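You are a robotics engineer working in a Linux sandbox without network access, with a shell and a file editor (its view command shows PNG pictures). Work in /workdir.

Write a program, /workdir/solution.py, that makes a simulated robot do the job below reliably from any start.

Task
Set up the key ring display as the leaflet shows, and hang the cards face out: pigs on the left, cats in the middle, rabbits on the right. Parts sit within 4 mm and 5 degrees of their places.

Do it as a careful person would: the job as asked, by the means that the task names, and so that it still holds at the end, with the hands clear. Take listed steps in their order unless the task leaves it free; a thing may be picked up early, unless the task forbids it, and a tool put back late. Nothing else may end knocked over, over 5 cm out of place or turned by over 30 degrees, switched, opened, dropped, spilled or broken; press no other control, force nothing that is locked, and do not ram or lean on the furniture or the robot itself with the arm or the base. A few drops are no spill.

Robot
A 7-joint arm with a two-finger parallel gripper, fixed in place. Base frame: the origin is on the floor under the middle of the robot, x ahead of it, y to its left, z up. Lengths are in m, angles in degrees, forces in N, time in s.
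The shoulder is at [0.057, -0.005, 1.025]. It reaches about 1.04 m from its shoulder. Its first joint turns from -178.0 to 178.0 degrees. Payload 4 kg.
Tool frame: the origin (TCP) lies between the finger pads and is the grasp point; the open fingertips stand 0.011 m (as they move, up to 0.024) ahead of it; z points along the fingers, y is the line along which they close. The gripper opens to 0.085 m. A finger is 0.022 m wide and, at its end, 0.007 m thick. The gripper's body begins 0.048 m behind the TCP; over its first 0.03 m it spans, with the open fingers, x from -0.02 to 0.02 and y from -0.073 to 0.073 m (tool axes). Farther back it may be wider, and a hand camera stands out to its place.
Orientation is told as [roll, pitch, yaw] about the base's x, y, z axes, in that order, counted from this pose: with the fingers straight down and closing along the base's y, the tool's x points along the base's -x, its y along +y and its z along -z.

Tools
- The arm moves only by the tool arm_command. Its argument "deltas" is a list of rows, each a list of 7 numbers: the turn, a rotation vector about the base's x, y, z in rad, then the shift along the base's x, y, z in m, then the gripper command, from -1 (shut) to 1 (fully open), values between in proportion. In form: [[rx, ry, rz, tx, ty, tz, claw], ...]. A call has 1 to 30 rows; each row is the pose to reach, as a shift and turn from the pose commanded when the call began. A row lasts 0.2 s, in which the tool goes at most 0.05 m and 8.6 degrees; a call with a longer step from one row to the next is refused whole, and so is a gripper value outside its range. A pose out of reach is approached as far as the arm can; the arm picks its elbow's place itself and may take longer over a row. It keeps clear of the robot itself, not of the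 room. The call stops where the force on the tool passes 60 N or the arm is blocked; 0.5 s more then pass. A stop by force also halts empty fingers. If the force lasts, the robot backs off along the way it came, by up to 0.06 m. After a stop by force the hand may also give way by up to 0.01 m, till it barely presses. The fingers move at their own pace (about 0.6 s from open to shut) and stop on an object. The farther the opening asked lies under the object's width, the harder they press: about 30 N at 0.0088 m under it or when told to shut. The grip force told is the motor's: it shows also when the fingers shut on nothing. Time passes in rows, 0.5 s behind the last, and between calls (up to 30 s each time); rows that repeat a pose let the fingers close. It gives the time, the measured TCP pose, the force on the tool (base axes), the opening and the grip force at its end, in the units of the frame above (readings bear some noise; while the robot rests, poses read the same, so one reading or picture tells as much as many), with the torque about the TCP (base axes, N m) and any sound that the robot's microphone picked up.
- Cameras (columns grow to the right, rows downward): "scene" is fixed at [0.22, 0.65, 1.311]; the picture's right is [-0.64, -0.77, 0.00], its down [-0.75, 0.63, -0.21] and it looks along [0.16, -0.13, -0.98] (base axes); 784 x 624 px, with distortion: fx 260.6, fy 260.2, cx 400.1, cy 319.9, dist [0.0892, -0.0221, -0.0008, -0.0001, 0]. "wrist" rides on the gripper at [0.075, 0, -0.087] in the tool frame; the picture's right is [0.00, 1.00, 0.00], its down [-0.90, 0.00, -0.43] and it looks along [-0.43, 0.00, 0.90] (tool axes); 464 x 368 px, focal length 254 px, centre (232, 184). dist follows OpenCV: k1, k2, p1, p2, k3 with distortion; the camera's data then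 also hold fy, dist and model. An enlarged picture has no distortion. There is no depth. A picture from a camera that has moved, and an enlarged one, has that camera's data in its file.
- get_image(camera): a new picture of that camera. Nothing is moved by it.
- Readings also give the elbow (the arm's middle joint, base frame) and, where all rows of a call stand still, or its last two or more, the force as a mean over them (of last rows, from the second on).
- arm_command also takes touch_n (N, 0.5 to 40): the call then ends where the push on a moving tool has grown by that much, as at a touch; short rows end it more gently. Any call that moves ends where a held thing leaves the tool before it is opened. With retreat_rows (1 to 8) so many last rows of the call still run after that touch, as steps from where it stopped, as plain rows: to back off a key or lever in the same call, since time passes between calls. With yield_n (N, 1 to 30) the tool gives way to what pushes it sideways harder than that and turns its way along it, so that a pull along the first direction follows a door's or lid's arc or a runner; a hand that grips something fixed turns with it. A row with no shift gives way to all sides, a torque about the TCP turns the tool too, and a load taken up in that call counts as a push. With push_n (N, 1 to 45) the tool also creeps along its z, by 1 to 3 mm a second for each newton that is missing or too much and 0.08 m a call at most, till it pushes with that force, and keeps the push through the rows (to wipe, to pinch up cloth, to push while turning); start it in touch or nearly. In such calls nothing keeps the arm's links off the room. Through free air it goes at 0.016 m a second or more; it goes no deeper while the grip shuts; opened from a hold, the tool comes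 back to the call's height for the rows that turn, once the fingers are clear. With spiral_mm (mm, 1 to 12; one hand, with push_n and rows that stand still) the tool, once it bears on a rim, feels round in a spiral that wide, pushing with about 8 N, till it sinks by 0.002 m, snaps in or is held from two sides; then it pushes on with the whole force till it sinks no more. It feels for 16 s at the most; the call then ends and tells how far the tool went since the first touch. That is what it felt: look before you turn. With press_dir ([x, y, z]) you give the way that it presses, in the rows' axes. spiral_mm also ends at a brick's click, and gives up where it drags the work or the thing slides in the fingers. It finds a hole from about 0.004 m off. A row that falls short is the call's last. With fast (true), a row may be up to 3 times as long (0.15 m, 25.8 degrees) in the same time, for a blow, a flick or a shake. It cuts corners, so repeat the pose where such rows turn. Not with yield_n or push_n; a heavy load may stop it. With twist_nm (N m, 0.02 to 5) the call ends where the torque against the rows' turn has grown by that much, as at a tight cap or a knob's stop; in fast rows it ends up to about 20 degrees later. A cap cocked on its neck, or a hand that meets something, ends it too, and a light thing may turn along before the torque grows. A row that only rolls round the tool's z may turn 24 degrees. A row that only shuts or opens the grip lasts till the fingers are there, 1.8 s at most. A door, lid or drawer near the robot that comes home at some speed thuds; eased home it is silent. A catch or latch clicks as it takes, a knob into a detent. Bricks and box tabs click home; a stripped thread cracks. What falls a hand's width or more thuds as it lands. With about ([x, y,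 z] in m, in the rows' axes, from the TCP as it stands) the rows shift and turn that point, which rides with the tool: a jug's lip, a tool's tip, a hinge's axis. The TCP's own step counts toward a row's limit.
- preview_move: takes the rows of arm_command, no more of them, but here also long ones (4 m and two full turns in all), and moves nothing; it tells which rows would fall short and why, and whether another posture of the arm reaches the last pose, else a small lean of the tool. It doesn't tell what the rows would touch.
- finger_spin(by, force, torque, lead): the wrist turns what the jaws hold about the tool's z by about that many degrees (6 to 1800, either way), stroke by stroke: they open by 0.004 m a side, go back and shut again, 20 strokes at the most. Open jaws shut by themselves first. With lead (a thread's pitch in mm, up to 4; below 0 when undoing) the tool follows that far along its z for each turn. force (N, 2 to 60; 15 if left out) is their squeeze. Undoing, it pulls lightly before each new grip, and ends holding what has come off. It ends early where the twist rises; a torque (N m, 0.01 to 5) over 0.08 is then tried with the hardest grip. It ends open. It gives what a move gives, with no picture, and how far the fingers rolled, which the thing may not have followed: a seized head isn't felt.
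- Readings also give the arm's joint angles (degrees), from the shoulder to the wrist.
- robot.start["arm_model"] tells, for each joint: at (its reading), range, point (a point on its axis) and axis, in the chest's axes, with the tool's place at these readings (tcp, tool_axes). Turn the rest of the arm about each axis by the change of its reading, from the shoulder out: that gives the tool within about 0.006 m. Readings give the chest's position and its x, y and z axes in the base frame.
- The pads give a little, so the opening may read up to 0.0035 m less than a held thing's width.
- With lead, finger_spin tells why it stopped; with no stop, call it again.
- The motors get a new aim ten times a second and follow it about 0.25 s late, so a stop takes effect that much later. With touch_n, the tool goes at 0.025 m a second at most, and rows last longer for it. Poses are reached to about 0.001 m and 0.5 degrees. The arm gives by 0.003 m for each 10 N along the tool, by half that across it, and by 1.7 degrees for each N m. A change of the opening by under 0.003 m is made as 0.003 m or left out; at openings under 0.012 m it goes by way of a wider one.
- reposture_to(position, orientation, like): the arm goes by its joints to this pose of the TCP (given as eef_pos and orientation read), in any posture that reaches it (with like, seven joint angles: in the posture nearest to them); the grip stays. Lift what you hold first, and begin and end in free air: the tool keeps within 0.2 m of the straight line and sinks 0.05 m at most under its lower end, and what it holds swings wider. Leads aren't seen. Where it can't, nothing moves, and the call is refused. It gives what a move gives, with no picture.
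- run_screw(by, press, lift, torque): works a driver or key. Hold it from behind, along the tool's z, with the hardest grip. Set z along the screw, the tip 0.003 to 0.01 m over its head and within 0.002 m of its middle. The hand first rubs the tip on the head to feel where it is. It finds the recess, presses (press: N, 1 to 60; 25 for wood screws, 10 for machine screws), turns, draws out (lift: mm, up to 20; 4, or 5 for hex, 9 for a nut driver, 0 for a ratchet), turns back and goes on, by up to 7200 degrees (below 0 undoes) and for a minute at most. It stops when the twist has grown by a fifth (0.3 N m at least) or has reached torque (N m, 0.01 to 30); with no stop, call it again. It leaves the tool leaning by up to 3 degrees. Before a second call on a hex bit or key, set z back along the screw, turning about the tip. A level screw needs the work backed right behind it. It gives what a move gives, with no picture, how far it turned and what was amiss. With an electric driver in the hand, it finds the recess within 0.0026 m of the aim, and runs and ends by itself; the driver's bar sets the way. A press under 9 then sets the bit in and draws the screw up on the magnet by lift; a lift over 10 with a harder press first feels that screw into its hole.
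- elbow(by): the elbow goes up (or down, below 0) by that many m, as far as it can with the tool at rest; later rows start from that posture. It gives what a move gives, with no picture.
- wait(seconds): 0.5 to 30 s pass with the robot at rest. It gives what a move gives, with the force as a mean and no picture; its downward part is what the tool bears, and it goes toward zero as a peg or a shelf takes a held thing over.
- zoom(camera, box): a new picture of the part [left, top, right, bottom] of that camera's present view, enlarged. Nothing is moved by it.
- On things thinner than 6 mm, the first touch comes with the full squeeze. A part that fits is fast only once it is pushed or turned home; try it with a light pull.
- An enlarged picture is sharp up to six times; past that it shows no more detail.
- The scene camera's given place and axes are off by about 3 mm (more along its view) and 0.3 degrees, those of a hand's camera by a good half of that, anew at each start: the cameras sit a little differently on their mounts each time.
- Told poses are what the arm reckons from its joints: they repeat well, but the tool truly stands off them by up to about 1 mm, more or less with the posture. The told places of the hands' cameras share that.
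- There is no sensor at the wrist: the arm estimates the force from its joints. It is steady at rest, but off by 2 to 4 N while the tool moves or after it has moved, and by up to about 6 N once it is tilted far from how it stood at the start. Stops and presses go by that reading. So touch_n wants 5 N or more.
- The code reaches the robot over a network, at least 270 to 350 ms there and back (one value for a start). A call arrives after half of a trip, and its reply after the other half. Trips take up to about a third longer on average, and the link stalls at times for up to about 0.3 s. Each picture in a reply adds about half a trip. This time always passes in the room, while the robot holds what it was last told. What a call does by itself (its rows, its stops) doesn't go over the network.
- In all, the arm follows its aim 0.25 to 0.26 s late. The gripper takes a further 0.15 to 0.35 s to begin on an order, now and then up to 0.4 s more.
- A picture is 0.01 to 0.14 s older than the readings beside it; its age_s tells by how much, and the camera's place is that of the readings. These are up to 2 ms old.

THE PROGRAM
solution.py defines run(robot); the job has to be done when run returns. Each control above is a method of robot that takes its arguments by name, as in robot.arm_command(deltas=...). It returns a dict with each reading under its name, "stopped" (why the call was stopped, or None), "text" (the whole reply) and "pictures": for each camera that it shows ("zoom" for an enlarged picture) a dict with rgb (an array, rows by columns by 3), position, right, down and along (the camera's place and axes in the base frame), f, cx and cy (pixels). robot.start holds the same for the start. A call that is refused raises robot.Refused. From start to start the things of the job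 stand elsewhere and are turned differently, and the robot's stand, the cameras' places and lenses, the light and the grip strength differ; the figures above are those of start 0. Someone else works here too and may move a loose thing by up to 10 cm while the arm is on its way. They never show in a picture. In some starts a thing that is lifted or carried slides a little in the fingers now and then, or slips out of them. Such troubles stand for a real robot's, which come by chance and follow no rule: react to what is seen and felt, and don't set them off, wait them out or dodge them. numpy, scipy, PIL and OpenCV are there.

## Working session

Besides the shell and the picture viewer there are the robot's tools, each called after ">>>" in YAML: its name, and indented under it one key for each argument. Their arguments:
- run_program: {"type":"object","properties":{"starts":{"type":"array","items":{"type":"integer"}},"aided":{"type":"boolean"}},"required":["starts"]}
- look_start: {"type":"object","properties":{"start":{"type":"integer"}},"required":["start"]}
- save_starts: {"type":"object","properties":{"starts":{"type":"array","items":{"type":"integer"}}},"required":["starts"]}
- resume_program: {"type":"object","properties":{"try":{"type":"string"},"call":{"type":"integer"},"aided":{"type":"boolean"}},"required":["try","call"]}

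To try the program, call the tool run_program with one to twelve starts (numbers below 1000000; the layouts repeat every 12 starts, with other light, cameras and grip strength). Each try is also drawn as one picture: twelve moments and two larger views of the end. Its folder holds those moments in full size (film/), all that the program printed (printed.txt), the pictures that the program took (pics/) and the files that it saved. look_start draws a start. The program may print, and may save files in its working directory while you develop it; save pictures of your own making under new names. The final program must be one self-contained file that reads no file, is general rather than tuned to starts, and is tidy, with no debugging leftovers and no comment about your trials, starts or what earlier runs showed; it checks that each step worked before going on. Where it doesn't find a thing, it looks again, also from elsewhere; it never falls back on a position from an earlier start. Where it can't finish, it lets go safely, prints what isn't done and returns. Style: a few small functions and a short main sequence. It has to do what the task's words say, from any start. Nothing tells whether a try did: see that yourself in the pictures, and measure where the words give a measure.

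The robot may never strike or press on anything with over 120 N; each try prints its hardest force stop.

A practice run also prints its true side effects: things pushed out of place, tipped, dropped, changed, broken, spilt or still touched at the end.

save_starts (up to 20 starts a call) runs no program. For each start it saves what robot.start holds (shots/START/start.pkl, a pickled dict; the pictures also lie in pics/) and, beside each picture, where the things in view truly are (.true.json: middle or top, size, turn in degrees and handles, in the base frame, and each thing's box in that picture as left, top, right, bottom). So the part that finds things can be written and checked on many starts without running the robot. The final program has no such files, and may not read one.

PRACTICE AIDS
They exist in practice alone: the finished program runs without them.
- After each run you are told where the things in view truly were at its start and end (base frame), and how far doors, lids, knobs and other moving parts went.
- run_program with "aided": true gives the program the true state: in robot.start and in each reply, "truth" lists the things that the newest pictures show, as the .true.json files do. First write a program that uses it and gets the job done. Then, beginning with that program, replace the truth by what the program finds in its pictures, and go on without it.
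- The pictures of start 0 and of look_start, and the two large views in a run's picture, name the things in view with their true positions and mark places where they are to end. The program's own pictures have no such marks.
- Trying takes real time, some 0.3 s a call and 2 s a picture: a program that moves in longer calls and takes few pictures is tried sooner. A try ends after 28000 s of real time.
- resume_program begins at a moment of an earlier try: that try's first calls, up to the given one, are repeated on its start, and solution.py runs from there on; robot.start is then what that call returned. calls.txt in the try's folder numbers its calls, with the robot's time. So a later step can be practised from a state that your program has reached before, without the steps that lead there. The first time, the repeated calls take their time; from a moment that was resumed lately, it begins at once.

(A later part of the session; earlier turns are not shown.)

```bash
cd /workdir && cat src/a_geometry.py src/b_kinematics.py src/c_motion.py
```

```text
"""Sets up the key ring display from its kit and hangs the cards.

Every part is a small model (edges, colours, boxes, grips). Its pose is found by fitting that model to pictures;
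a grip is chosen that suits both where the part lies and where it goes, with a rest in between where none does.
Poses are 4x4 matrices in the base frame. A box is the pose that maps the cube from -1 to 1 onto it.
"""
import itertools
import warnings
from dataclasses import dataclass, field

import cv2
import numpy as np
from numpy.linalg import inv, norm
from scipy.spatial.transform import Rotation

MM = 0.001
X, Y, Z = np.eye(3)
EYE = np.eye(4)
rng = np.random.default_rng(0)


class Trouble(Exception):
    """A step did not work; the bench has to be looked over again."""


# ---------------------------------------------------------------- geometry

def unit(v):
    return v / np.maximum(norm(v, axis=-1, keepdims=True), 1e-12)


def pose(rotation=np.eye(3), origin=np.zeros(3)):
    rotation, origin = np.asarray(rotation), np.asarray(origin)
    T = np.zeros(np.broadcast_shapes(rotation.shape[:-2], origin.shape[:-1]) + (4, 4))
    T[..., :3, :3], T[..., :3, 3], T[..., 3, 3] = rotation, origin, 1
    return T


def shift(v):
    return pose(origin=v)


def at(x=0.0, y=0.0, z=0.0):
    """A shift given in mm."""
    return shift(np.stack(np.broadcast_arrays(x, y, z), -1) * MM)


def spin(vectors):
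    vectors = np.asarray(vectors, float)
    return Rotation.from_rotvec(vectors.reshape(-1, 3)).as_matrix().reshape(vectors.shape[:-1] + (3, 3))


def turn(axis, degrees):
    return pose(spin(np.radians(degrees)[..., None] * axis))


def facing(z, x, origin=np.zeros(3)):
    """The pose with this z axis whose x axis is nearest to x."""
    z = unit(np.asarray(z, float))
    y = unit(np.cross(z, x))
    return pose(np.stack([np.cross(y, z), y, z], -1), origin)


def origin(T):
    return T[..., :3, 3]


def apply(T, points):
    return points @ np.swapaxes(T[..., :3, :3], -1, -2) + T[..., None, :3, 3]


def products(*families):
    """All products of one pose from each family."""
    T = EYE[None]
    for family in families:
        T = (T[:, None] @ np.reshape(family, (1, -1, 4, 4))).reshape(-1, 4, 4)
    return T


def nudged(T, step, axes=np.eye(3)):
    """T turned about its own origin by step[:3] and shifted by step[3:], both along the given axes."""
    return pose(spin(step[..., :3] @ axes.T) @ T[..., :3, :3], origin(T) + step[..., 3:] @ axes.T)


def step_between(A, B):
    """The step that nudges A onto B."""
    turned = B[..., :3, :3] @ np.swapaxes(A[..., :3, :3], -1, -2)
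    vectors = Rotation.from_matrix(turned.reshape(-1, 3, 3)).as_rotvec().reshape(turned.shape[:-1])
    return np.concatenate([vectors, np.broadcast_to(origin(B) - origin(A), vectors.shape)], -1)


def apart(A, B):
    """Distance (m) and angle (degrees) between poses."""
    step = step_between(A, B)
    return norm(step[..., 3:], axis=-1), np.degrees(norm(step[..., :3], axis=-1))


def straight(A, B, pace, degrees=5):
    """Poses on the straight way from A to B, at most pace and so many degrees apart."""
    distance, angle = apart(A, B)
    count = int(max(distance / pace, angle / degrees)) + 1
    return nudged(A, step_between(A, B) * np.arange(1, count + 1)[:, None] / count)


def level(T):
    """T with its z axis set upright."""
    return facing(Z, T[:3, 0], origin(T))


def heading(v):
    return np.degrees(np.arctan2(v[..., 1], v[..., 0]))


def box(x, y, z):
    """A box from its ranges in mm; a single number is a size about the middle."""
    ranges = np.array([(-r / 2, r / 2) if np.isscalar(r) else sorted(r) for r in (x, y, z)]) * MM
    return pose(np.diag(np.diff(ranges)[:, 0] / 2), ranges.mean(1))


CORNERS = np.array(list(itertools.product((-1.0, 1.0), repeat=3)))


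def gaps(A, B):
    """A lower bound of the distance between boxes A[i] and B[i], by separating axes; below 0 where they overlap."""
    a, b = np.swapaxes(A[:, :3, :3], 1, 2), np.swapaxes(B[:, :3, :3], 1, 2)
    crossed = np.cross(unit(a)[:, :, None], unit(b)[:, None]).reshape(-1, 9, 3) + 1e-5 * unit(a)[:, :1]
    axes = unit(np.concatenate([a, b, crossed], 1))
    spans = np.concatenate([A[:, :3, :3], B[:, :3, :3], (origin(A) - origin(B))[..., None]], 2)
    along = np.abs(axes @ spans)
    return (along[..., 6] - along[..., :6].sum(-1)).max(1)


def clearance(bodies, obstacles, most=0.03):
    """For each body (a row of boxes), its distance from the nearest obstacle, up to most."""
    result = np.full(len(bodies), most)
    flat = bodies.reshape(-1, 4, 4)
    reach = np.abs(flat[:, :3, :3]).sum(2)
    for obstacle in obstacles:
        distance = np.abs(origin(flat) - origin(obstacle)) - reach - np.abs(obstacle[:3, :3]).sum(1)
        near = np.flatnonzero((distance < most).all(1))
        near = near[result[near // bodies.shape[1]] > -0.01]
        if len(near):
            found = gaps(flat[near], np.broadcast_to(obstacle, (len(near), 4, 4)))
            np.minimum.at(result, near // bodies.shape[1], found)
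    return result


def entering(eye, ways, boxes):
    """After how many times its length each way from the eye first enters a box; inf where it misses all."""
    to_box = inv(boxes)
    start = np.float32(to_box[:, :3] @ np.append(eye, 1))[..., None]
    ways = np.float32(to_box[:, :3, :3]) @ np.float32(ways.T) + np.float32(1e-12)
    first, second = (-1 - start) / ways, (1 - start) / ways
    enter, leave = np.minimum(first, second).max(1), np.maximum(first, second).min(1)
    return np.where((enter > 0) & (enter < leave), enter, np.inf).min(0, initial=np.inf)


def hidden(eye, points, boxes):
    """Which points have a box between them and the eye."""
    return entering(eye, points - eye, boxes) < 1 - 1.5 * MM / norm(points - eye, axis=1)


# ---------------------------------------------------------------- the arm's shape

SHOULDER = np.array([0.06, 0.0, 1.025])
UPPER_ARM, FOREARM, HAND = 0.4208, 0.3143, 0.3095
JOINT_LIMITS = np.array([172, 122, 100, 142, 170, 114, 168.0])
OPEN = 0.085


def fingertip(width):
    """How far the fingertips stand ahead of the TCP at this opening."""
    return np.interp(width, [0, 0.02, 0.035, 0.046, 0.06, 0.072, OPEN], [24.1, 23.8, 22.6, 21.2, 18.5, 15.3, 11]) * MM


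def hand_boxes(width):
    """The two pads, the backs of the fingers, then the rest of the hand up to the wrist, in the tool frame."""
    w, tip = width / 2 / MM, fingertip(width) / MM
    return np.array([box(22, (s * w, s * (w + 7.5)), (tip - 38, tip)) for s in (-1, 1)]
                    + [box(14, (s * w, s * (w + 13.5)), (tip - 38, tip - 7)) for s in (-1, 1)]
                    + [box(28, 2 * w + 34, (tip - 46, tip - 38)), box(39, 2 * w + 70, (tip - 60, tip - 45)),
                       box(39, 124 + 0.6 * w, (-100, tip - 60)), box(76, 84, (-200, -100)),
                       box((-53, -30), 30, (-122, -84)), box((40, 97), 28, (-125, -83)),
                       box((33, 79), 92, (-170, -134)), box(88, 88, (-355, -200))])


def hand_screens(width):
    """The parts of the hand that hide things from its camera."""
    w, tip = width / 2 / MM, fingertip(width) / MM
    knuckles = [box(39, (s * (0.8 * w + 2), s * (w + 35)), (-60, tip - 38)) for s in (-1, 1)]
    return np.concatenate([hand_boxes(width)[:4], knuckles, [box(39, 124, (-100, -53))]])


def links(joints):
    """Poses of the upper arm, the forearm and the tool for joint angles."""
    q = np.moveaxis(np.asarray(joints, float), -1, 0)
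    upper = shift(SHOULDER) @ turn(Z, q[0]) @ turn(Y, q[1]) @ at(y=-11.8)
    fore = upper @ shift(Z * UPPER_ARM) @ turn(Z, -q[2]) @ turn(Y, q[3]) @ at(y=12.8)
    tool = fore @ shift(Z * FOREARM) @ turn(Z, -q[4]) @ turn(Y, q[5]) @ turn(Z, 180 - q[6]) @ shift(Z * HAND)
    return upper, fore, tool


def arm_boxes(joints):
    upper, fore, _ = links(joints)
    return np.stack([upper @ box(90, 110, (100, 460)), fore @ box(84, 96, (-40, 340))], -3)


def postures(tools, swivels=np.arange(-75.0, 76, 15)):
    """For each tool pose: joint angles for several places of the elbow, and how strained each is (inf: no reach)."""
    to_wrist = (origin(tools) - HAND * tools[:, :3, 2] - SHOULDER)[:, None]
    far = norm(to_wrist, axis=-1, keepdims=True)
    line = to_wrist / far
    foot = (UPPER_ARM ** 2 - FOREARM ** 2 + far ** 2) / (2 * far)
    up, swivel = unit(Z - line * line[..., 2:]), np.radians(swivels)[:, None]
    radius = np.sqrt(np.maximum(UPPER_ARM ** 2 - foot ** 2, 0))
    elbow = unit(foot * line + radius * (np.cos(swivel) * up + np.sin(swivel) * np.cross(line, up)))
    side = np.where((elbow[..., :2] * line[..., :2]).sum(-1) < 0, -1, 1)
    q1, q2 = heading(elbow * side[..., None]), side * np.degrees(np.arccos(elbow[..., 2]))
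    upper = (turn(Z, q1) @ turn(Y, q2))[..., :3, :3]
    fore = (unit(to_wrist - UPPER_ARM * elbow)[..., None, :] @ upper)[..., 0, :]
    q3, q4 = -heading(fore), np.degrees(np.arccos(np.clip(fore[..., 2], -1, 1)))
    wrist = np.swapaxes(upper @ (turn(Z, -q3) @ turn(Y, q4))[..., :3, :3], -1, -2) @ tools[:, None, :3, :3]
    q5, q6 = -heading(wrist[..., 2]), np.degrees(np.arccos(np.clip(wrist[..., 2, 2], -1, 1)))
    q = np.stack([q1, q2, q3, q4, q5, q6, heading(wrist[..., 2, :])], -1)
    q = (np.concatenate([q, q * [1, 1, 1, 1, 1, -1, 1] + [0, 0, 0, 0, 180, 0, 180]], 1) + 180) % 360 - 180
    spare = JOINT_LIMITS - np.abs(q)
    strain = np.abs(q) @ [0, 0, 0.006, 0, 0.003, 0, 0.001] + 0.04 * np.maximum(15 - spare, 0).sum(-1)
    strain += np.maximum(far[..., 0] - 0.70, 0) / 0.02
    return q, np.where((spare > 0).all(-1) & (far[..., 0] < 0.731), strain, np.inf)


def efforts(ways):
    """For ways made of tool poses: the postures at their starts, and the cost of going the way from each."""
    joints, strain = postures(ways.reshape(-1, 4, 4))
    joints, strain = joints.reshape(*ways.shape[:2], -1, 7), strain.reshape(*ways.shape[:2], -1)
    jumps = np.abs(np.diff(joints, axis=1)).max((1, 3), initial=0)
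    return joints[:, 0], strain.max(1) + 0.02 * np.maximum(jumps - 45, 0)


def reaching(tool, joints):
    """The joint angles near the given ones that reach this pose exactly."""
    for _ in range(3):
        tools = links(joints + np.eye(8, 7, -1))[2]
        slopes = step_between(tools[0], tools[1:]).T
        joints = joints + np.linalg.lstsq(slopes, step_between(tools[0], tool), rcond=0.01)[0]
    return joints


# ---------------------------------------------------------------- moving the arm

FLIP = np.diag([-1.0, 1, -1])
NO_BOXES = np.zeros((0, 4, 4))
STAND = np.array([box((-160, 130), (-100, 210), (600, 750)), box((10, 110), 100, (750, 1000)),
                  box((-160, -35), (90, 210), (750, 1700))])


def between(first, last, degrees=4):
    """Postures along the straight way in joint space."""
    return np.linspace(first, last, int(np.abs(last - first).max() / degrees) + 2)


def swings_wide(first, last):
    """Whether the tool strays too far from the straight line for one reposture."""
    way = origin(links(between(first, last))[2])
    aside = norm(way - np.linspace(way[0], way[-1], len(way)), axis=1).max()
    return aside > 0.12 or way[:, 2].min() < min(way[0, 2], way[-1, 2]) - 0.03


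class Arm:
    """The robot with its last readings, the opening asked of its fingers, and what it holds at which pose in the tool."""

    def __init__(self, robot):
        self.robot, self.asked, self.gripped, self.held, self.hold = robot, OPEN, 0, None, EYE
        self.note(robot.start)

    def take(self, thing):
        self.held, self.hold = thing, inv(self.tool) @ thing.pose

    def boxes(self):
        """The hand and what it holds, in the tool frame."""
        return np.concatenate([hand_boxes(self.width), self.hold @ self.held.kind.shape.boxes if self.held else NO_BOXES])

    def note(self, reply):
        rotation = Rotation.from_euler("xyz", reply["orientation"], degrees=True).as_matrix()
        self.tool, self.joints = pose(rotation @ FLIP, reply["eef_pos"]), np.array(reply["joint angles"])
        self.width, self.force, self.reply = reply["width"], np.array(reply["force"]), reply
        if self.held:
            self.held.pose = self.tool @ self.hold
            if self.width < self.gripped - 3.5 * MM:
                self.held.lost, self.held = True, None
                raise Trouble("a thing slipped out of the fingers")
        return reply["stopped"]

    def rows(self, steps, **options):
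        claw = float(np.clip(2 * self.asked / OPEN - 1, -1, 1))
        return self.note(self.robot.arm_command(deltas=[[*map(float, step), claw] for step in steps], **options))

    def fingers(self, opening):
        self.asked = opening
        self.rows(np.zeros((4, 6)))

    def follow(self, poses, **options):
        """Go through these poses, one a row. Gives the reason if the move was stopped."""
        last = self.tool
        for first in range(0, len(poses), 30):
            part = poses[first:first + 30]
            stopped, last = self.rows(step_between(last, part), **options), part[-1]
            if stopped:
                return stopped

    def line(self, goal, pace=0.025, **options):
        return self.follow(straight(self.tool, goal, pace), **options)

    def go(self, goal, pace=0.025):
        """Go straight through free air, and make sure of having arrived."""
        for _ in range(2):
            if self.line(goal, pace):
                raise Trouble("the arm met something")
            distance, angle = apart(self.tool, goal)
            if distance < 1.5 * MM and angle < 1:
                return
        if distance > 3 * MM or angle > 2:
            raise Trouble("the arm fell short of a pose")

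    def feel(self, goal, way, pace, force=6):
        """Come to the goal along a direction, unless something is in the way: a touch that is felt twice in the
        same spot. Gives whether the way was free."""
        left = np.inf
        for _ in range(5):
            before, left = left, (origin(goal) - origin(self.tool)) @ way
            if before - left < MM or before < np.inf and left < 3 * MM:
                break
            if not self.follow(straight(shift(-left * way) @ goal, goal, pace), touch_n=force):
                return True
            pace = min(pace, 2 * MM)
        return False

    def room(self, joints, obstacles):
        """How far hand, load and arm stay from the obstacles in each of these postures."""
        carried = links(joints)[2][:, None] @ self.boxes()
        return clearance(np.concatenate([carried, arm_boxes(joints)], 1), np.concatenate([obstacles, STAND]))

    def route(self, goal, obstacles):
        """Postures from here to the goal with free straight ways between them, or None."""
        ends = np.array([self.joints, goal])
        here, there = self.room(ends, obstacles)
        needed = min(0.025, here, there) - 3 * MM

        def free(first, last):
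            return self.room(between(first, last), obstacles).min() >= needed

        if there < 5 * MM or free(*ends):
            return [goal] if there >= 5 * MM else None
        stops = ends[0] + rng.uniform(0, 1, (300, 1)) * (goal - ends[0])
        stops += rng.normal(size=(300, 7)) * rng.uniform(3, 35, (300, 1)) * [0.5, 0.7, 0.5, 0.7, 0.7, 0.7, 0.7]
        stops = stops[(np.abs(stops) < JOINT_LIMITS).all(1) & (stops[:, 3] > 10)]
        stops = stops[self.room(stops, obstacles) > 0.025]
        stops = stops[np.argsort(norm(stops - ends[0], axis=1) + norm(stops - goal, axis=1))]
        leaving, arriving = [], []
        for stop in stops[:80]:
            leaving += [stop] * int(free(ends[0], stop))
            arriving += [stop] * int(free(stop, goal))
            if leaving and arriving and leaving[-1] is arriving[-1]:
                return [stop, goal]
        return next(([a, b, goal] for a in leaving[:6] for b in arriving[:6] if free(a, b)), None)

    def reposture(self, joints, splits=3):
        """Go by the joints, in halves where the way is too curved for one go."""
        if not (splits and swings_wide(self.joints, joints)):
            tool = links(joints)[2]
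            with warnings.catch_warnings():
                warnings.simplefilter("ignore")
                angles = Rotation.from_matrix(tool[:3, :3] @ FLIP).as_euler("xyz", degrees=True)
            try:
                if self.note(self.robot.reposture_to(position=origin(tool).tolist(), orientation=angles.tolist(),
                                                     like=joints.tolist())):
                    raise Trouble("the arm met something on its way")
                return True
            except self.robot.Refused:
                splits = min(splits, 2)
        return splits and self.reposture((self.joints + joints) / 2, splits - 1) and self.reposture(joints, splits - 1)

    def reach(self, goal, obstacles, then=()):
        """Go round the obstacles to a pose, in a posture from which straight moves reach the poses in then.
        Gives whether there is a way."""
        (joints,), (cost,) = efforts(np.array([[goal, *then]]))
        cost += 0.004 * np.abs(joints - self.joints).max(1)
        cost += 100 * np.maximum(0.02 - clearance(arm_boxes(joints), np.concatenate([obstacles, STAND])), 0)
        for best in np.argsort(cost)[:min(5, np.isfinite(cost).sum())]:
            stops = self.route(reaching(goal, joints[best]), obstacles)
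            if stops and all(self.reposture(stop) for stop in stops):
                return True
        return False

    def travel(self, goal, obstacles, then=()):
        if not self.reach(goal, obstacles, then):
            raise Trouble("the arm found no way")
```

```bash
cd /workdir && cat src/d_shapes.py src/e_kit.py src/f_vision.py
```

```text
# ---------------------------------------------------------------- shapes

class Shape:
    """What a thing looks like and the room it takes, built up from pieces given in mm."""

    def __init__(self, name, grain):
        self.name, self.grain = name, grain * MM
        self.edges = np.zeros((0, 4, 3))    # middle, extent, normals of the faces on its two sides
        self.rounded = np.zeros(0, bool)    # such an edge shows only on the outline
        self.spots = np.zeros((0, 2, 3))    # middle, normal times area
        self.colours = np.zeros(0, "U12")
        self.boxes = self.screens = NO_BOXES

    def edge(self, first, last, left, right, rounded=False, weight=1):
        count = int(np.ceil(norm(last - first) / self.grain))
        step = (last - first) / count
        rows = [[first + (i + 0.5) * step, weight * step, left, right] for i in range(count)]
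        self.edges, self.rounded = np.concatenate([self.edges, rows]), np.append(self.rounded, [rounded] * count)

    def paint(self, middles, areas, colour):
        self.spots = np.concatenate([self.spots, np.stack(np.broadcast_arrays(middles, areas), 1)])
        self.colours = np.append(self.colours, [colour] * len(middles))

    def face(self, middle, u, v, colour, weight=1):
        """Paint the rectangle middle +- u +- v, which faces along u x v."""
        counts = [int(np.ceil(norm(side) / self.grain)) for side in (u, v)]
        grid = np.array(list(itertools.product(*[(2 * np.arange(n) + 1) / n - 1 for n in counts])))
        self.paint(middle + grid @ np.array([u, v]), 4 * weight * np.cross(u, v) / len(grid), colour)

    def solid(self, *boxes, screen=True):
        self.boxes = np.concatenate([self.boxes, boxes])
        return self.screened(*boxes) if screen else self

    def screened(self, *boxes):
        self.screens = np.concatenate([self.screens, boxes])
        return self

    def bare(self, region):
        """Take the paint off within a box."""
        kept = np.abs(apply(inv(region), self.spots[:, 0])).max(1) > 1
        self.spots, self.colours = self.spots[kept], self.colours[kept]
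        return self

    def block(self, body, colour):
        middle, sides = origin(body), body[:3, :3].T
        for u, v, w in (np.roll(sides, k, 0) for k in range(3)):
            for s, t in itertools.product((-1, 1), repeat=2):
                self.edge(middle + s * v + t * w - u, middle + s * v + t * w + u, unit(s * v), unit(t * w))
            for s in (-1, 1):
                self.face(middle + s * w, s * u, v, colour)
        return self.solid(body)

    def line(self, points, normal, weight=1):
        points = np.array(points) * MM
        for first, last in zip(points, points[1:]):
            self.edge(first, last, normal, normal, weight=weight)
        return self

    def mark(self, place, width, height, colour=None, round=False, weight=1):
        """An outline in the xy plane of place, such as a label or the rim of a hole, and the colour within it."""
        angles = np.radians(np.arange(0, 361, 22.5) if round else np.arange(45, 406, 90))
        rim = np.stack([width * np.cos(angles), height * np.sin(angles), 0 * angles], 1) * (0.51 if round else 0.7071)
        self.line(apply(place, rim * MM) / MM, place[:3, 2], weight)
        if colour:
            self.bare(place @ box(width, height, 1))
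            half = MM * (0.35 if round else 0.5)
            self.face(origin(place), place[:3, 0] * width * half, place[:3, 1] * height * half, colour, weight)
        return self

    def turned(self, profile, colour, rounded=False):
        """A body turned about z; its profile lists radius and height from the bottom up."""
        profile = np.array(profile) * MM
        slopes = unit(np.diff(profile, axis=0))[:, ::-1] * [1, -1]

        def around(point, degrees):
            return np.array([point[0] * np.cos(np.radians(degrees)), point[0] * np.sin(np.radians(degrees)), point[1]])

        for angle, (i, slope) in itertools.product(range(0, 360, 20), enumerate(slopes)):
            low, high = profile[i], profile[i + 1]
            self.edge(around(low, angle), around(high, angle), around(slope, angle - 10), around(slope, angle + 10), True)
            if i:
                self.edge(around(low, angle - 10), around(low, angle + 10), around(slopes[i - 1], angle),
                          around(slope, angle), rounded)
            if angle % 60 == 0:
                count = int(np.ceil(norm(high - low) / self.grain / 2))
                middles = [around(low + (high - low) * (k + 0.5) / count, angle + 20 * k) for k in range(count)]
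                area = norm(high - low) * (low[0] + high[0]) * np.pi / 6 / count
                self.paint(np.array(middles), area * np.array([around(slope, angle + 20 * k) for k in range(count)]), colour)
        return self


def joined(*pieces):
    """One shape out of (shape, pose) pairs."""
    whole = Shape(pieces[0][0].name, 0)
    for shape, T in pieces:
        for name in ("edges", "spots"):
            rows = getattr(shape, name) @ T[:3, :3].T
            rows[:, 0] += origin(T)
            setattr(whole, name, np.concatenate([getattr(whole, name), rows]))
        whole.rounded, whole.colours = np.append(whole.rounded, shape.rounded), np.append(whole.colours, shape.colours)
        whole.boxes = np.concatenate([whole.boxes, T @ shape.boxes])
        whole.screens = np.concatenate([whole.screens, T @ shape.screens])
    return whole


# ---------------------------------------------------------------- the kit
# Each part has the axes it will have in the display: x to the right, y to the back, z up.

FRONT = turn(X, 90)
HALF_TURNS = np.array([EYE, turn(X, 180), turn(Y, 180), turn(Z, 180)])
SPINS = turn(Z, np.arange(0.0, 360, 15))
COLUMNS = (-62, 0, 62)


@dataclass(eq=False)
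class Kind:
    """A kind of thing: its shape and colour, how many there are, how it can lie, and which turns leave it the same."""
    shape: Shape
    colour: str
    count: int
    lies: list
    alike: np.ndarray = field(default_factory=lambda: EYE[None])
    same: np.ndarray = field(default_factory=lambda: EYE[None])
    least: tuple = (0.45, 0.45, 0.01)


@dataclass(eq=False)
class Thing:
    kind: Kind
    pose: np.ndarray
    lost: bool = False

    @property
    def boxes(self):
        return self.pose @ self.kind.shape.boxes

    @property
    def screens(self):
        return self.pose @ self.kind.shape.screens


def plinth():
    shape = Shape("plinth", 12).block(box(280, 115, 30), "red wood")
    for x in (-110, 110):
        shape.mark(at(x, 12.5, 15), 31.3, 31.3, weight=4)
    return shape.mark(at(y=-57.5) @ FRONT, 152, 20, "grey")


def post():
    shape = Shape("post", 9).block(box(30, 30, (-109, 111)), "red wood").solid(box(26, 26, (-111, -109)))
    shape.line([(15, 8.2, 111), (15, 8.2, -87), (15, -8.2, -87), (15, -8.2, 111)], X)
    shape.line([(15, 8.2, -87), (15, -8.2, -87)], X, weight=5)
    shape.line([(15, 8.2, 111), (6.2, 8.2, 111), (6.2, -8.2, 111), (15, -8.2, 111)], Z, weight=3)
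    return shape.mark(at(-4.5, 0, 111), 8.8, 8.8, round=True, weight=3)


def panel():
    shape = Shape("panel", 10).block(box(206, 15, 84), "pale wood")
    for x in COLUMNS:
        shape.mark(at(x, -7.5, 28) @ FRONT, 8.7, 8.9, "dark", round=True, weight=3)
    return shape


def header():
    return Shape("header", 9).block(box(206, 15, 52), "green")


def finial():
    egg = [(10.6 * np.sin(a), -14.2 * np.cos(a)) for a in np.radians(np.arange(20, 181, 16))]
    shape = Shape("finial", 3).turned([(0, -21), (4, -21), (4, -13)], "").bare(box(50, 50, 50))
    shape.turned(egg, "white", rounded=True).screened(box(13, 13, 17))
    return shape.solid(box(19, 19, (-13, 14)), box(7.6, 7.6, (-21, -13)), screen=False)


def peg():
    profile = [(0, -25), (3, -25), (4, -24), (4, 24), (3, 25), (0, 25)]
    return Shape("peg", 4).turned(profile, "dark wood").bare(box(9, 9, (24, 26))).solid(box(7.6, 7.6, 50), screen=False).screened(box(6, 6, 48))


def card(colour):
    shape = Shape(colour + " card", 4).block(box(46, 2.3, 76), colour).solid(box(20, (-13, -1), (-22, -2)))
    shape.mark(at(0, -1.15, -4.5) @ FRONT, 41, 41, "grey").bare(box(26, 9, (-25, 2)))
    for side in (FRONT, inv(FRONT)):
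        shape.mark(at(z=26.3) @ side @ at(z=1.15), 12, 12, "-" + colour, round=True, weight=3)
    return shape


def holder(name, size, places, opening, round=False):
    """A block of the kit, with its origin under its middle and slots or holes in its top."""
    shape = Shape(name, 11).block(box(*size[:2], (0, size[2])), "pale wood")
    shape.colours[shape.spots[:, 1, 2] > 0] = "bright wood"
    for x, y in places:
        shape.mark(at(x, y, size[2]), *opening, round=round)
    return Kind(shape, "bright wood", 1, [EYE], least=(0.4, 0.05, 0.05))


def leaflet():
    sheet = Shape("leaflet", 20).block(box(420, (0, 3), (0, 297)), "white")
    return joined((sheet, turn(X, -30))).solid(box(420, (60, 150), (0, 90)), screen=False)


FLAT = [turn(X, 90), turn(X, -90)]
PLINTH = Kind(plinth(), "red wood", 1, [EYE], HALF_TURNS[::3], least=(0.55, 0.3, 0.01))
POST = Kind(post(), "red wood", 2, [turn(Y, -90), EYE], products(HALF_TURNS[:2], SPINS[::6]), least=(0.55, 0.3, 0.01))
PANEL = Kind(panel(), "pale wood", 2, [EYE, *FLAT], HALF_TURNS, least=(0.45, 0.35, 0.01))
HEADER = Kind(header(), "green", 1, [EYE, turn(Y, 90), *FLAT], HALF_TURNS, least=(0.35, 0.5, 0.01))
FINIAL = Kind(finial(), "white", 2, [EYE, turn(X, 84)], same=SPINS)
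PEG = Kind(peg(), "dark wood", 6, [FRONT], same=products(HALF_TURNS[:2], SPINS), least=(0.6, 0.15, 0.01))
CARDS = [Kind(card(colour), colour, 2, FLAT * 2 + list(turn(X, np.array([30.0, 60, 120, -30, -60, -120]))), HALF_TURNS)
         for colour in ("pink", "yellow", "blue")]

RACK_SLOTS = [(0, y) for y in (-55, 0, 55)]
CARD_SLOTS = list(itertools.product((-80, 0, 80), (-35, 35)))
PEG_HOLES = list(itertools.product((-82.5, -27.5, 27.5, 82.5), (-27.5, 27.5)))
RACK = holder("rack", (230, 150, 20), RACK_SLOTS, (209, 18))
CARD_BLOCK = holder("card block", (230, 110, 18), CARD_SLOTS, (48, 3.4))
PEG_BLOCK = holder("peg block", (210, 100, 20), PEG_HOLES, (9, 9), round=True)
LEAFLET = Kind(leaflet(), "white", 1, [EYE], least=(0.4, 0.35, 0.01))

KINDS = [RACK, CARD_BLOCK, PEG_BLOCK, LEAFLET, PLINTH, HEADER, *CARDS, FINIAL, PANEL, POST, PEG]

# How the kit is packed on its board, and where in each holder the parts stand.
PACKING = {RACK: at(-295.6, 73.5), CARD_BLOCK: at(295, 75.7), PEG_BLOCK: at(290.3, -89)}
BENCH_HEIGHT = 0.75
BOARD, TABLE = box(880, 330, (-9, 0)), box(1400, (-230, 700), (-300, -9))
SLOTS = {**{kind: (RACK, products(at(*np.transpose(RACK_SLOTS), height), HALF_TURNS[::3]), 14)
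            for kind, height in ((PANEL, 48), (HEADER, 32))},
         PEG: (PEG_BLOCK, at(*np.transpose(PEG_HOLES), 31), 14), FINIAL: (PEG_BLOCK, at(*np.transpose(PEG_HOLES), 32.8), 8.2),
         **{kind: (CARD_BLOCK, products(at(*np.transpose(CARD_SLOTS), 43), HALF_TURNS[::3]), 13) for kind in CARDS}}
LAID_OUT = {**PACKING, POST: at(-290, np.array([-62, -127]), 15) @ turn(Y, -90),
            LEAFLET: products(at(x=np.arange(-400, 401, 20)), at(y=np.arange(190, 331, 14), z=-9), turn(Z, np.arange(-15.0, 16, 5)))}


# ---------------------------------------------------------------- seeing

# Ranges of hue (degrees), saturation and lightness, on log scales in which the bench top is the reference.
ANY = (-999, 999)
COLOURS = {
    "pink": [(-18, 45), (0.17, 2), ANY], "yellow": [(-110, -68), (0.42, 3), (-1.2, 2)],
    "blue": [(115, 170), (0.17, 2), ANY], "green": [(-185, -135), (0.15, 2), ANY],
    "white": [ANY, (-1, 0.15), (-0.25, 2)], "grey": [ANY, (-1, 0.24), (-1.2, 2)], "dark": [ANY, ANY, (-5, -0.45)],
    "red wood": [(-50.5, -25), (0.17, 0.7), ANY], "dark wood": [(-57, -10), (0.35, 2), (-5, -0.3)],
    "pale wood": [(-100, -56), (0.14, 0.55), (-0.6, 2)], "bright wood": [(-100, -56), (0.14, 0.45), (0.24, 2)]}
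SOFTNESS = (3, 0.04, 0.1)
WHITE_FROM_BENCH = np.array([-0.19, 0.28, 0], np.float32)


def tones(rgb):
    """Red and blue against green, and lightness, on log scales."""
    logs = np.log(cv2.GaussianBlur(np.float32(rgb), (0, 0), 0.8) + 6)
    return cv2.transform(logs, np.float32([[1, -1, 0], [0, -1, 1], [0.5, 0.5, 0]]))


class View:
    """A picture without distortion, its camera, what is known to stand in it, and maps of its edges and colours."""

    def __init__(self, rgb, camera, f, centre, white):
        self.rgb, self.camera, self.f, self.centre = cv2.GaussianBlur(np.float32(rgb), (0, 0), 0.7), camera, f, centre
        self.eye, self.size = origin(camera), np.array(rgb.shape[1::-1])
        red, blue, light = cv2.split(tones(rgb) - white)
        self.features, self.maps = (np.degrees(np.arctan2(blue, red)), np.hypot(red, blue), light), {}
        self.depth = np.zeros(light.shape, np.float32)
        self.screen(NO_BOXES)

    def pixels(self, points):
        local = (points - self.eye) @ self.camera[:3, :3]
        return local[..., :2] / np.maximum(local[..., 2:], 0.02) * self.f + self.centre

    def rays(self, pixels):
        return np.append((pixels - self.centre) / self.f, np.ones((len(pixels), 1)), 1) @ self.camera[:3, :3].T

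    def screen(self, boxes, afresh=True):
        """Take what lies behind these boxes as out of sight."""
        if afresh:
            self.depth[4:-4, 4:-4] = np.inf
        for body, corners in zip(boxes, self.pixels(apply(boxes, CORNERS))):
            (left, top), (right, bottom) = np.clip([corners.min(0), corners.max(0) + 1], 0, self.size).astype(int)
            part = self.depth[top:bottom, left:right]
            rays = self.rays(np.mgrid[top:bottom, left:right][::-1].reshape(2, -1).T)
            np.minimum(part, entering(self.eye, rays, body[None]).reshape(part.shape) + 2 * MM, part)

    def spend(self, colour, boxes):
        """Take this colour within the outlines of these boxes as accounted for."""
        spent = np.zeros(self.depth.shape, np.uint8)
        for corners in self.pixels(apply(boxes, CORNERS)):
            cv2.fillConvexPoly(spent, cv2.convexHull(np.int32(corners.round())), 1)
        self.map(colour)[cv2.dilate(spent, np.ones((5, 5))) > 0] = -0.2
        self.maps = {key: found for key, found in self.maps.items() if key[0] != colour or not key[1]}

    def edge_map(self):
        """Edge strength from 0 to 1, as a complex number at twice the angle across the edge."""
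        light = cv2.blur(self.rgb.mean(2), (7, 7))[..., None] + 40
        gx, gy = (cv2.Sobel(self.rgb, -1, *order, scale=0.125) / light for order in ((1, 0), (0, 1)))
        doubled = ((gx + 1j * gy) ** 2).sum(2)
        return doubled / (np.abs(doubled) + 0.05 ** 2)

    def colour_map(self, colour):
        """From 1, where the colour is, down to -0.6."""
        inside = [np.minimum(feature - low, high - feature) / soft
                  for feature, (low, high), soft in zip(self.features, COLOURS[colour], SOFTNESS)]
        return np.clip(np.min(inside, 0), -0.6, 1)

    def map(self, name, blur=0):
        if (name, blur) not in self.maps and blur:
            sharp = self.map(name)
            planes = sharp.view(np.float32).reshape(*sharp.shape, -1)
            self.maps[name, blur] = cv2.GaussianBlur(planes, (0, 0), blur).view(sharp.dtype).reshape(sharp.shape)
        elif (name, blur) not in self.maps:
            self.maps[name, blur] = self.edge_map() if name == "edges" else self.colour_map(name)
        return self.maps[name, blur]

    def project(self, poses, points):
        """For the same points at many poses: pixels as complex numbers, their indices, and which are in sight."""
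        cameras = np.float32((inv(self.camera) @ poses)[:, :3].transpose(1, 0, 2).reshape(-1, 4))
        x, y, z = (cameras @ np.float32(np.append(points, np.ones((len(points), 1)), 1).T)).reshape(3, len(poses), -1)
        scale = np.float32(self.f) / np.maximum(z, 0.02)
        u, v = x * scale + np.float32(self.centre[0]), y * scale + np.float32(self.centre[1])
        column, row = (np.clip(w + 0.5, 0, int(size) - 1).astype(np.intp) for w, size in zip((u, v), self.size))
        index = row * self.size[0] + column
        return u + 1j * v, index, (z > 0) & (z < self.depth.take(index))

    def sees(self, shape, T, points):
        """Which of these points of a shape at T are in sight."""
        return self.project(T[None], points)[2][0] & ~hidden(self.eye, apply(T, points), T @ shape.screens)


def showing(shape, eyes):
    """Which edges face each of these eyes, which are given in the shape's own axes."""
    left, right = (eyes @ shape.edges[:, k].T > (shape.edges[:, 0] * shape.edges[:, k]).sum(1) for k in (2, 3))
    return np.where(shape.rounded, left != right, left | right)


def match(shape, poses, views, vague):
    """How well colours and edges of the shape agree with the views at each pose, for poses vague by so many m."""
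    score = np.zeros(len(poses))
    area, radius = norm(shape.spots[:, 1], axis=1).sum(), norm(shape.edges[:, 0], axis=1).max()
    outline = norm(shape.edges[:, 1], axis=1) @ np.where(shape.rounded, 0.12, 1)
    for view in views:
        local = apply(inv(view.camera), origin(poses))
        bounds = np.stack([-view.centre, view.size - view.centre]) / view.f * local[:, None, 2:]
        near = (np.abs(local[:, :2] - bounds.mean(1)) < np.ptp(bounds, axis=1) / 2 + 1.3 * radius).all(1)
        if not near.any():
            continue
        T = poses[near]
        eyes = ((view.eye - origin(T))[:, None] @ T[:, :3, :3])[:, 0]
        distance = norm(eyes, axis=1)
        blur = 2 ** int(np.clip(np.round(np.log2(vague * view.f / np.median(distance))), 0, 4))
        _, index, seen = view.project(T, shape.spots[:, 0])
        seen = seen * np.maximum(eyes @ shape.spots[:, 1].T - (shape.spots[:, 0] * shape.spots[:, 1]).sum(1), 0)
        for colour in sorted(set(shape.colours)):
            these = shape.colours == colour
            found = (view.map(colour.lstrip("-"), blur // 2).take(index[:, these]) * seen[:, these]).sum(1)
            score[near] += found / distance / area * (-3 if colour[0] == "-" else 3)
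        shown = showing(shape, eyes)
        rows = np.flatnonzero(shown.any(0))
        middles, index, seen = view.project(T, shape.edges[rows, 0])
        along = view.project(T, shape.edges[rows, 0] + shape.edges[rows, 1] / 10)[0] - middles
        found = -(view.map("edges", blur).take(index) * along.conj() ** 2).real / (np.abs(along) + 1e-6)
        score[near] += (found * (seen & shown[:, rows])).sum(1) * distance / view.f * 25 * blur ** 0.6 / outline
    return score


def climb(shape, starts, views, spread, axes=np.eye(3), rounds=8, crowd=56):
    """From each start, the best matching pose within about spread (a step), by the cross-entropy method."""
    best, root = np.zeros((len(starts), 1, 6)), np.tile(np.eye(6), (len(starts), 1, 1))
    middle = best
    for vague in np.geomspace(max(spread[3:].max() / 2, 0.7 * MM), 0.5 * MM, rounds):
        steps = np.concatenate([best, middle + rng.normal(size=(len(starts), crowd, 6)) @ root], 1)
        poses = nudged(starts[:, None], steps * spread, axes)
        score = match(shape, poses.reshape(-1, 4, 4), views, vague).reshape(len(starts), -1) - 0.004 * (steps ** 2).sum(2)
        elite = np.take_along_axis(steps, np.argsort(-score)[:, :crowd // 7, None], 1)
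        away, best, middle = elite - middle, elite[:, :1], elite.mean(1, keepdims=True)
        scatter = 0.75 * np.swapaxes(away, 1, 2) @ away / away.shape[1] + 0.2 * np.swapaxes(root, 1, 2) @ root
        root = np.swapaxes(np.linalg.cholesky(scatter), 1, 2)
    return nudged(starts, best[:, 0] * spread, axes), score.max(1)


def edge_misses(shape, T, view, reach):
    """For the edges in sight: middles, directions across them in the picture, how far off the picture's nearest
    edge within reach (m) is, in pixels and in reaches, how strong that edge is, and their lengths in pixels."""
    shown = showing(shape, apply(inv(T), view.eye[None]))[0] & view.sees(shape, T, shape.edges[:, 0])
    middles, extents = apply(T, shape.edges[shown, 0]), shape.edges[shown, 1] @ T[:3, :3].T
    pixels = view.pixels(middles)
    along = (view.pixels(middles + extents / 10) - pixels) * 10
    across, reach = unit(along[:, ::-1] * [1, -1]), max(reach * view.f / norm(view.eye - origin(T)), 1.2)
    if not shown.any():
        return middles, across, *np.zeros((4, 0))
    offsets = np.arange(-np.ceil(1.5 * reach) - 1, np.ceil(1.5 * reach) + 1.1, 0.5)
    grid = np.float32(pixels[:, None] + across[:, None] * offsets[:, None])
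    profile = sum(cv2.remap(view.rgb, grid + np.float32(k * unit(along)[:, None]), None, cv2.INTER_LINEAR,
                            borderMode=cv2.BORDER_REPLICATE) for k in (-1.5, 0, 1.5)) / 3
    slope = norm(profile[:, 2:] - profile[:, :-2], axis=2)
    strength = 1 - 1 / (1 + (slope / (profile[:, 1:-1].mean(2) + 40) / 0.03) ** 2)
    before, here, after = slope[:, :-2], slope[:, 1:-1], slope[:, 2:]
    peaks = (here >= before) * (here > after) * strength[:, 1:-1]
    pick = np.arange(len(peaks)), (peaks * here ** 0.5 * np.exp(-(offsets[2:-2] / reach) ** 2)).argmax(1)
    fine = 0.25 * (after - before)[pick] / np.maximum((2 * here - before - after)[pick], 1e-6)
    off = offsets[2:-2][pick[1]] + np.clip(fine, -0.5, 0.5)
    return middles, across, off, off / reach, peaks[pick], norm(along, axis=1)


def refine(shape, T, prior, views, spread, axes=np.eye(3)):
    """T moved onto the edges in the views, and held near prior as far as spread says."""
    for reach in np.array([1.5, 1, 0.7, 0.5, 0.4, 0.4]) * MM:
        from_prior = (step_between(prior, T).reshape(2, 3) @ axes).ravel()
        rows, misses = [np.diag(1 / spread)], [-from_prior / spread]
        for view in views:
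            middles, across, off, share, strength, length = edge_misses(shape, T, view, reach)
            moved = apply(nudged(T, np.eye(6) * 1e-5, axes) @ inv(T), middles)
            slopes = ((view.pixels(moved) - view.pixels(middles)) * across).sum(2).T / 1e-5
            weight = np.sqrt(strength * np.minimum(length / 30, 1) / (1 + (share / 0.4) ** 2)) / 0.7
            rows.append(slopes * weight[:, None])
            misses.append(off * weight)
        T = nudged(T, np.linalg.lstsq(np.concatenate(rows), np.concatenate(misses), rcond=None)[0], axes)
    return T


def agreement(kind, T, views):
    """The shares of the edges and of the colour in sight that the views bear out, and how much is in sight."""
    shape, edges, colours = kind.shape, np.array([0, 1e-6]), np.array([0, 1e-10])
    middles, areas = np.swapaxes(shape.spots[shape.colours == kind.colour], 0, 1)
    for view in views:
        _, _, _, share, strength, length = edge_misses(shape, T, view, 0.6 * MM)
        edges += length @ (strength * np.exp(-share ** 2)), length.sum()
        seen = np.maximum((unit(apply(inv(T), view.eye[None]) - middles) * areas).sum(1), 0) * view.sees(shape, T, middles)
        colours += seen @ (view.map(kind.colour).take(view.project(T[None], middles)[1][0]) > 0), seen.sum()
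    return np.array([edges[0] / edges[1], colours[0] / colours[1], colours[1] / norm(areas, axis=1).sum()])


def leeway(tilt, yaw, across, up):
    """A spread: degrees about the level axes and the upright one, mm along them."""
    return np.concatenate([np.radians([tilt, tilt, yaw]), np.array([across, across, up]) * MM])


def slack(kind, mm):
    """The spread within which no corner of a thing on the bench moves by much more than so many mm."""
    angle = np.degrees(mm * MM / norm(kind.shape.edges[:, 0], axis=1).max())
    return leeway(angle, 1.5 * angle, mm, mm / 2)


def best_fit(kind, starts, views, spread, axes=np.eye(3)):
    """The pose near one of the starts that matches the views best, and how far they bear it out."""
    starts = np.reshape(starts, (-1, 4, 4))
    found, score = climb(kind.shape, starts, views, spread, axes)
    found = np.array([refine(kind.shape, found[k], starts[k], views, spread, axes) for k in np.argsort(-score)[:4]])
    best = found[match(kind.shape, found, views, 0.5 * MM).argmax()]
    shares = agreement(kind, best, views)
    FITLOG(kind, starts[0], best, views, shares, (shares > kind.least).all(), axes)
    return best, shares


def fit(kind, starts, views, spread):
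    """The best fit, or None if the views don't show such a thing there."""
    best, shares = best_fit(kind, starts, views, spread)
    return best if (shares > kind.least).all() else None
```

```bash
cd /workdir && cat src/g_bench.py src/h_camera.py
```

```text
# ---------------------------------------------------------------- finding things on the bench

WORK_AREA = box(1070, (-215, 340), 2000)


def lowest(shape, poses):
    """The height of the lowest corner at each pose."""
    return apply(poses[..., None, :, :] @ shape.boxes, CORNERS)[..., 2].min((-1, -2))


def within(region, points):
    return (np.abs(apply(inv(region), points)) < 1).all(-1)


def all_boxes(things, part="boxes"):
    return np.concatenate([NO_BOXES] + [getattr(thing, part) for thing in things])


def best_few(poses, scores, count):
    """The best poses that differ from each other."""
    poses, kept = poses[np.argsort(-scores)], []
    while len(poses) and len(kept) < count:
        kept.append(poses[0])
        distance, angle = apart(poses, poses[0])
        poses = poses[(distance > 0.015) | (angle > 25)]
    return np.array(kept)


def patches(view, colour, join, wanted, count=800):
    """Rays through the patches of a colour, most of them near a patch's middle; gaps of join pixels are closed."""
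    mask = cv2.morphologyEx(np.uint8(view.map(colour, 2) > 0.1), cv2.MORPH_CLOSE, np.ones((join, join)))
    _, labels, stats, middles = cv2.connectedComponentsWithStats(mask)
    rows, columns = np.nonzero(labels)
    pixels, labels = np.stack([columns, rows], 1), labels[rows, columns]
    chance = wanted(view.rays(pixels)) / np.sqrt(stats[labels, cv2.CC_STAT_AREA])
    if not chance.any():
        return np.zeros((0, 3))
    drawn = rng.choice(len(pixels), count, p=chance / chance.sum())
    middles = middles[labels[drawn]]
    return view.rays(middles + (pixels[drawn] - middles) * rng.uniform(0, 1, (count, 1)) ** 2)


def frame_through(poses):
    """The frame of the board, from the poses of its holders."""
    seen, packed = origin(np.array(poses)), origin(np.array(list(PACKING.values())))
    twist = turn(Z, heading(seen[1:].mean(0) - seen[0]) - heading(packed[1:].mean(0) - packed[0]))
    return shift(seen.mean(0)) @ twist @ shift(-packed.mean(0))


class Bench:
    """What is known of the bench: the frame of the kit's board, and the things on and around it."""

    def __init__(self, frame):
        self.frame, self.things, self.placed = frame, [], {}

    def all(self, kind):
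        return [thing for thing in self.things if thing.kind is kind]

    def one(self, kind):
        if not self.all(kind):
            raise Trouble(f"the {kind.shape.name} is not to be seen")
        return self.all(kind)[0]

    def boxes(self, *without, part="boxes"):
        return all_boxes([thing for thing in self.things if thing not in without], part)

    def ground(self):
        return self.frame @ [BOARD, TABLE]

    def obstacles(self, *without):
        return np.concatenate([self.ground(), self.boxes(*without)])

    def homes(self, kind):
        """The poses in which a kind of part is packed."""
        if kind in LAID_OUT:
            return self.frame @ np.reshape(LAID_OUT[kind], (-1, 4, 4))
        holder, poses, _ = SLOTS[kind]
        return self.one(holder).pose @ poses @ (at(y=-3.3) @ turn(X, 6) if kind in CARDS else EYE)

    def height(self, points):
        """The height of the board or the table under these points."""
        return self.frame[2, 3] - np.where(within(self.frame @ BOARD @ pose(np.diag([1, 1, 999])), points), 0, 9 * MM)

    def holds(self, points):
        """Which points are on the part of the bench where things may lie."""
        return within(self.frame @ WORK_AREA, points) & ~within(self.one(LEAFLET).pose @ box(440, (0, 400), 1000), points)

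    def guesses(self, kind, view):
        """Poses in which a thing would lie where the view shows its colour."""
        def reach(rays, height):
            return view.eye + rays * ((height - view.eye[2]) / rays[:, 2])[:, None]

        rays = np.concatenate([patches(view, kind.colour, join, lambda rays: self.holds(reach(rays, self.frame[2, 3])))
                               for join in (7, 55)])
        poses = turn(Z, rng.uniform(0, 360, len(rays))) @ rng.choice(kind.lies, len(rays))
        if kind in CARDS and len(poses):
            poses = pose(spin(rng.normal(size=(len(rays), 3)) * 0.15)) @ poses
        poses[:, :3, 3] = reach(rays, self.height(reach(rays, self.frame[2, 3])) - lowest(kind.shape, poses))
        return poses

    def search(self, kind, views):
        """Look all over the views for one more thing of a kind."""
        poses = self.homes(kind) if kind is LEAFLET else np.concatenate([self.guesses(kind, view) for view in views])
        if not len(poses):
            return None
        tilt = 12 if kind in CARDS else 2 if kind is FINIAL else 0.7
        poses = best_few(poses, match(kind.shape, poses, views, 4 * MM), 10)
        poses = best_few(*climb(kind.shape, poses, views, leeway(tilt, 10, 10, 4)), 8 // len(kind.alike) if kind in CARDS else 1)
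        return fit(kind, products(poses, kind.alike), views, leeway(tilt / 2, 3, 3, 2))

    def missing(self):
        return [kind for kind in KINDS if len(self.all(kind)) < kind.count]

    def add(self, thing, views):
        self.things.append(thing)
        for view in views:
            view.screen(thing.screens, afresh=False)
            for colour in {thing.kind.colour, "white"} if thing.kind in CARDS else {thing.kind.colour}:
                view.spend(colour, thing.boxes)

    def find(self, kind, starts, views, spread):
        """Add a thing of this kind at each of the starts where the views show one."""
        for start in starts[np.argsort(-match(kind.shape, starts, views, 2 * MM))]:
            if len(self.all(kind)) < kind.count and agreement(kind, start, views)[1] > 0.5 * kind.least[1]:
                found = fit(kind, [start] * 2, views, spread)
                if found is not None:
                    self.add(Thing(kind, found), views)


# ---------------------------------------------------------------- the cameras

def camera_of(picture):
    return facing(picture["along"], picture["right"], picture["position"])


def white_of(images):
    """The tones of white, from pictures that mostly show the wooden bench."""
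    samples = np.concatenate([tones(rgb)[::4, ::4].reshape(-1, 3) for rgb in images])
    return np.median(samples, 0) + WHITE_FROM_BENCH


def view_of(picture, white, mount=EYE):
    centre = np.array([picture["cx"], picture["cy"]]) - 0.5
    return View(picture["rgb"], camera_of(picture) @ mount, picture["f"], centre, white)


def board_frame(picture):
    """The frame of the kit's board, from its three pale holders in a picture of the scene camera."""
    lens = np.array([[picture["f"], 0, picture["cx"]], [0, picture.get("fy", picture["f"]), picture["cy"]], [0, 0, 1]])
    rgb = cv2.undistort(picture["rgb"], lens, np.array(picture.get("dist", np.zeros(5))))
    middle = rgb[len(rgb) // 4:-len(rgb) // 4, rgb.shape[1] // 3:-rgb.shape[1] // 3]
    view = view_of(dict(picture, rgb=rgb), white_of([middle]))
    holders = Kind(joined(*[(kind.shape, T) for kind, T in PACKING.items()]), "bright wood", 1, [EYE],
                   least=(0.25, 0.25, 0.05))
    rays = patches(view, holders.colour, 15, lambda rays: rays[:, 2] < 0, 20000)
    tops = view.eye + rays * ((BENCH_HEIGHT + 0.02 - view.eye[2]) / rays[:, 2:]) - 0.02 * Z
    poses = shift(tops) @ turn(Z, rng.uniform(0, 360, len(rays))) @ inv(rng.choice(list(PACKING.values()), len(rays)))
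    away = origin(poses) - SHOULDER
    poses = poses[((unit(away) * poses[:, :3, 1]).sum(1) > 0.7) & (norm(away, axis=1) < 0.9)][:3000]
    if len(poses):
        poses = best_few(poses, match(holders.shape, poses, [view], 0.015), 8)
        found = fit(holders, poses, [view], leeway(0.1, 4, 20, 6))
        if found is not None:
            return level(found)
    raise Trouble("the kit is not to be seen")


def pads():
    """The grey strips on the sides of the open fingers, in the tool frame."""
    shape, tip = Shape("pads", 1.5), fingertip(OPEN) / MM - 3.3
    for s in (-1, 1):
        for y in (44 * s, 49.1 * s):
            shape.line([(11, y, tip - 32), (11, y, tip - 2)], X)
        shape.line([(11, 42.5 * s, tip), (11, 48.6 * s, tip)], X, weight=3)
        shape.face(np.array([11, 46.5 * s, tip - 16]) * MM, Y * 2 * MM, Z * 15 * MM, "grey")
    return Kind(shape, "grey", 1, [])


class HandCamera:
    """The wrist camera: its told place on the tool, the error of its mount, and its white."""

    def __init__(self, arm):
        picture = arm.robot.start["pictures"]["wrist"]
        self.arm, self.lens, self.mount, self.white = arm, inv(arm.tool) @ camera_of(picture), EYE, None
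        self.f, self.centre = picture["f"], np.array([picture["cx"], picture["cy"]])
        self.size = np.array(picture["rgb"].shape[1::-1])

    def pixels(self, tool, points):
        local = apply(inv(tool @ self.lens @ self.mount), points)
        return local[:, :2] / np.maximum(local[:, 2:], 0.01) * self.f + self.centre

    def zoom(self, corner, size):
        frame = [int(value) for value in (*corner, *(corner + size))]
        return self.arm.robot.zoom(camera="wrist", box=frame)["pictures"]["zoom"]

    def view(self, picture, screens):
        view = view_of(picture, self.white, self.mount)
        tool = camera_of(picture) @ inv(self.lens)
        view.screen(np.concatenate([screens, tool @ hand_screens(self.arm.width)]))
        return view

    def close_up(self, points, screens):
        """An enlarged view of these points."""
        pixels = np.clip(self.pixels(self.arm.tool, points), 0, self.size)
        share = np.clip(((np.ptp(pixels, axis=0) + 24) / self.size).max(), 1 / 6, 1)
        size = np.round(self.size * share)
        corner = np.clip((pixels.min(0) + pixels.max(0) - size) // 2, 0, self.size - size)
        return self.view(self.zoom(corner, size), screens)

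    def wide_picture(self):
        """The picture at twice its sharpness, put together from four enlarged ones."""
        (width, height), half = self.size, self.size // 2
        corners = [np.array([u, v]) for u in (0, half[0]) for v in (0, height // 3)]
        tiles = [self.zoom(corner, half) for corner in corners]
        total = np.zeros((height + height // 3 * 2, 2 * width, 4), np.float32)
        ramp = np.minimum(np.arange(height) + 1, height - np.arange(height))[:, None, None]
        for (u, v), tile in zip(corners, tiles):
            total[2 * v:2 * v + height, 2 * u:2 * u + width] += np.dstack([tile["rgb"], np.ones((height, width))]) * ramp
        return dict(tiles[0], rgb=total[..., :3] / total[..., 3:])

    def calibrate(self, white):
        """Note the white, and find the error of the mount from where the open fingers show."""
        tool, strips, size = self.arm.tool, pads(), self.size // 4
        middles = self.pixels(tool, apply(tool, np.array([[0.011, y, -0.008] for y in (-0.046, 0.046)])))
        views = [view_of(self.zoom(middle - size / 2, size), white) for middle in middles.round()]
        found = fit(strips, [tool] * 4, views, leeway(0.01, 0.01, 3, 3))
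        if found is None:
            raise Trouble("the fingers don't show in the hand's camera")
        self.white, self.mount = white, shift(-origin(inv(tool) @ found) @ self.lens[:3, :3])

    def aimed(self, target, way, distance, across):
        """The tool pose from which the camera looks along way at a target, with across to the picture's right."""
        return facing(way, across, target - distance * unit(way)) @ inv(self.lens)

    def sight(self, tool, points, areas, screens):
        """How well the camera would see a surface, given by points and normals times areas, from this tool pose."""
        eye, pixels = origin(tool @ self.lens), self.pixels(tool, points)
        seen = (np.abs(pixels - self.size / 2) < self.size / 2 - 8).all(1) & ~hidden(eye, points, screens)
        facing_eye = np.maximum((unit(eye - points) * areas).sum(1), 0) / norm(areas, axis=1).sum()
        return seen @ (facing_eye * np.minimum(0.2 / norm(eye - points, axis=1), 1) ** 0.5)
```

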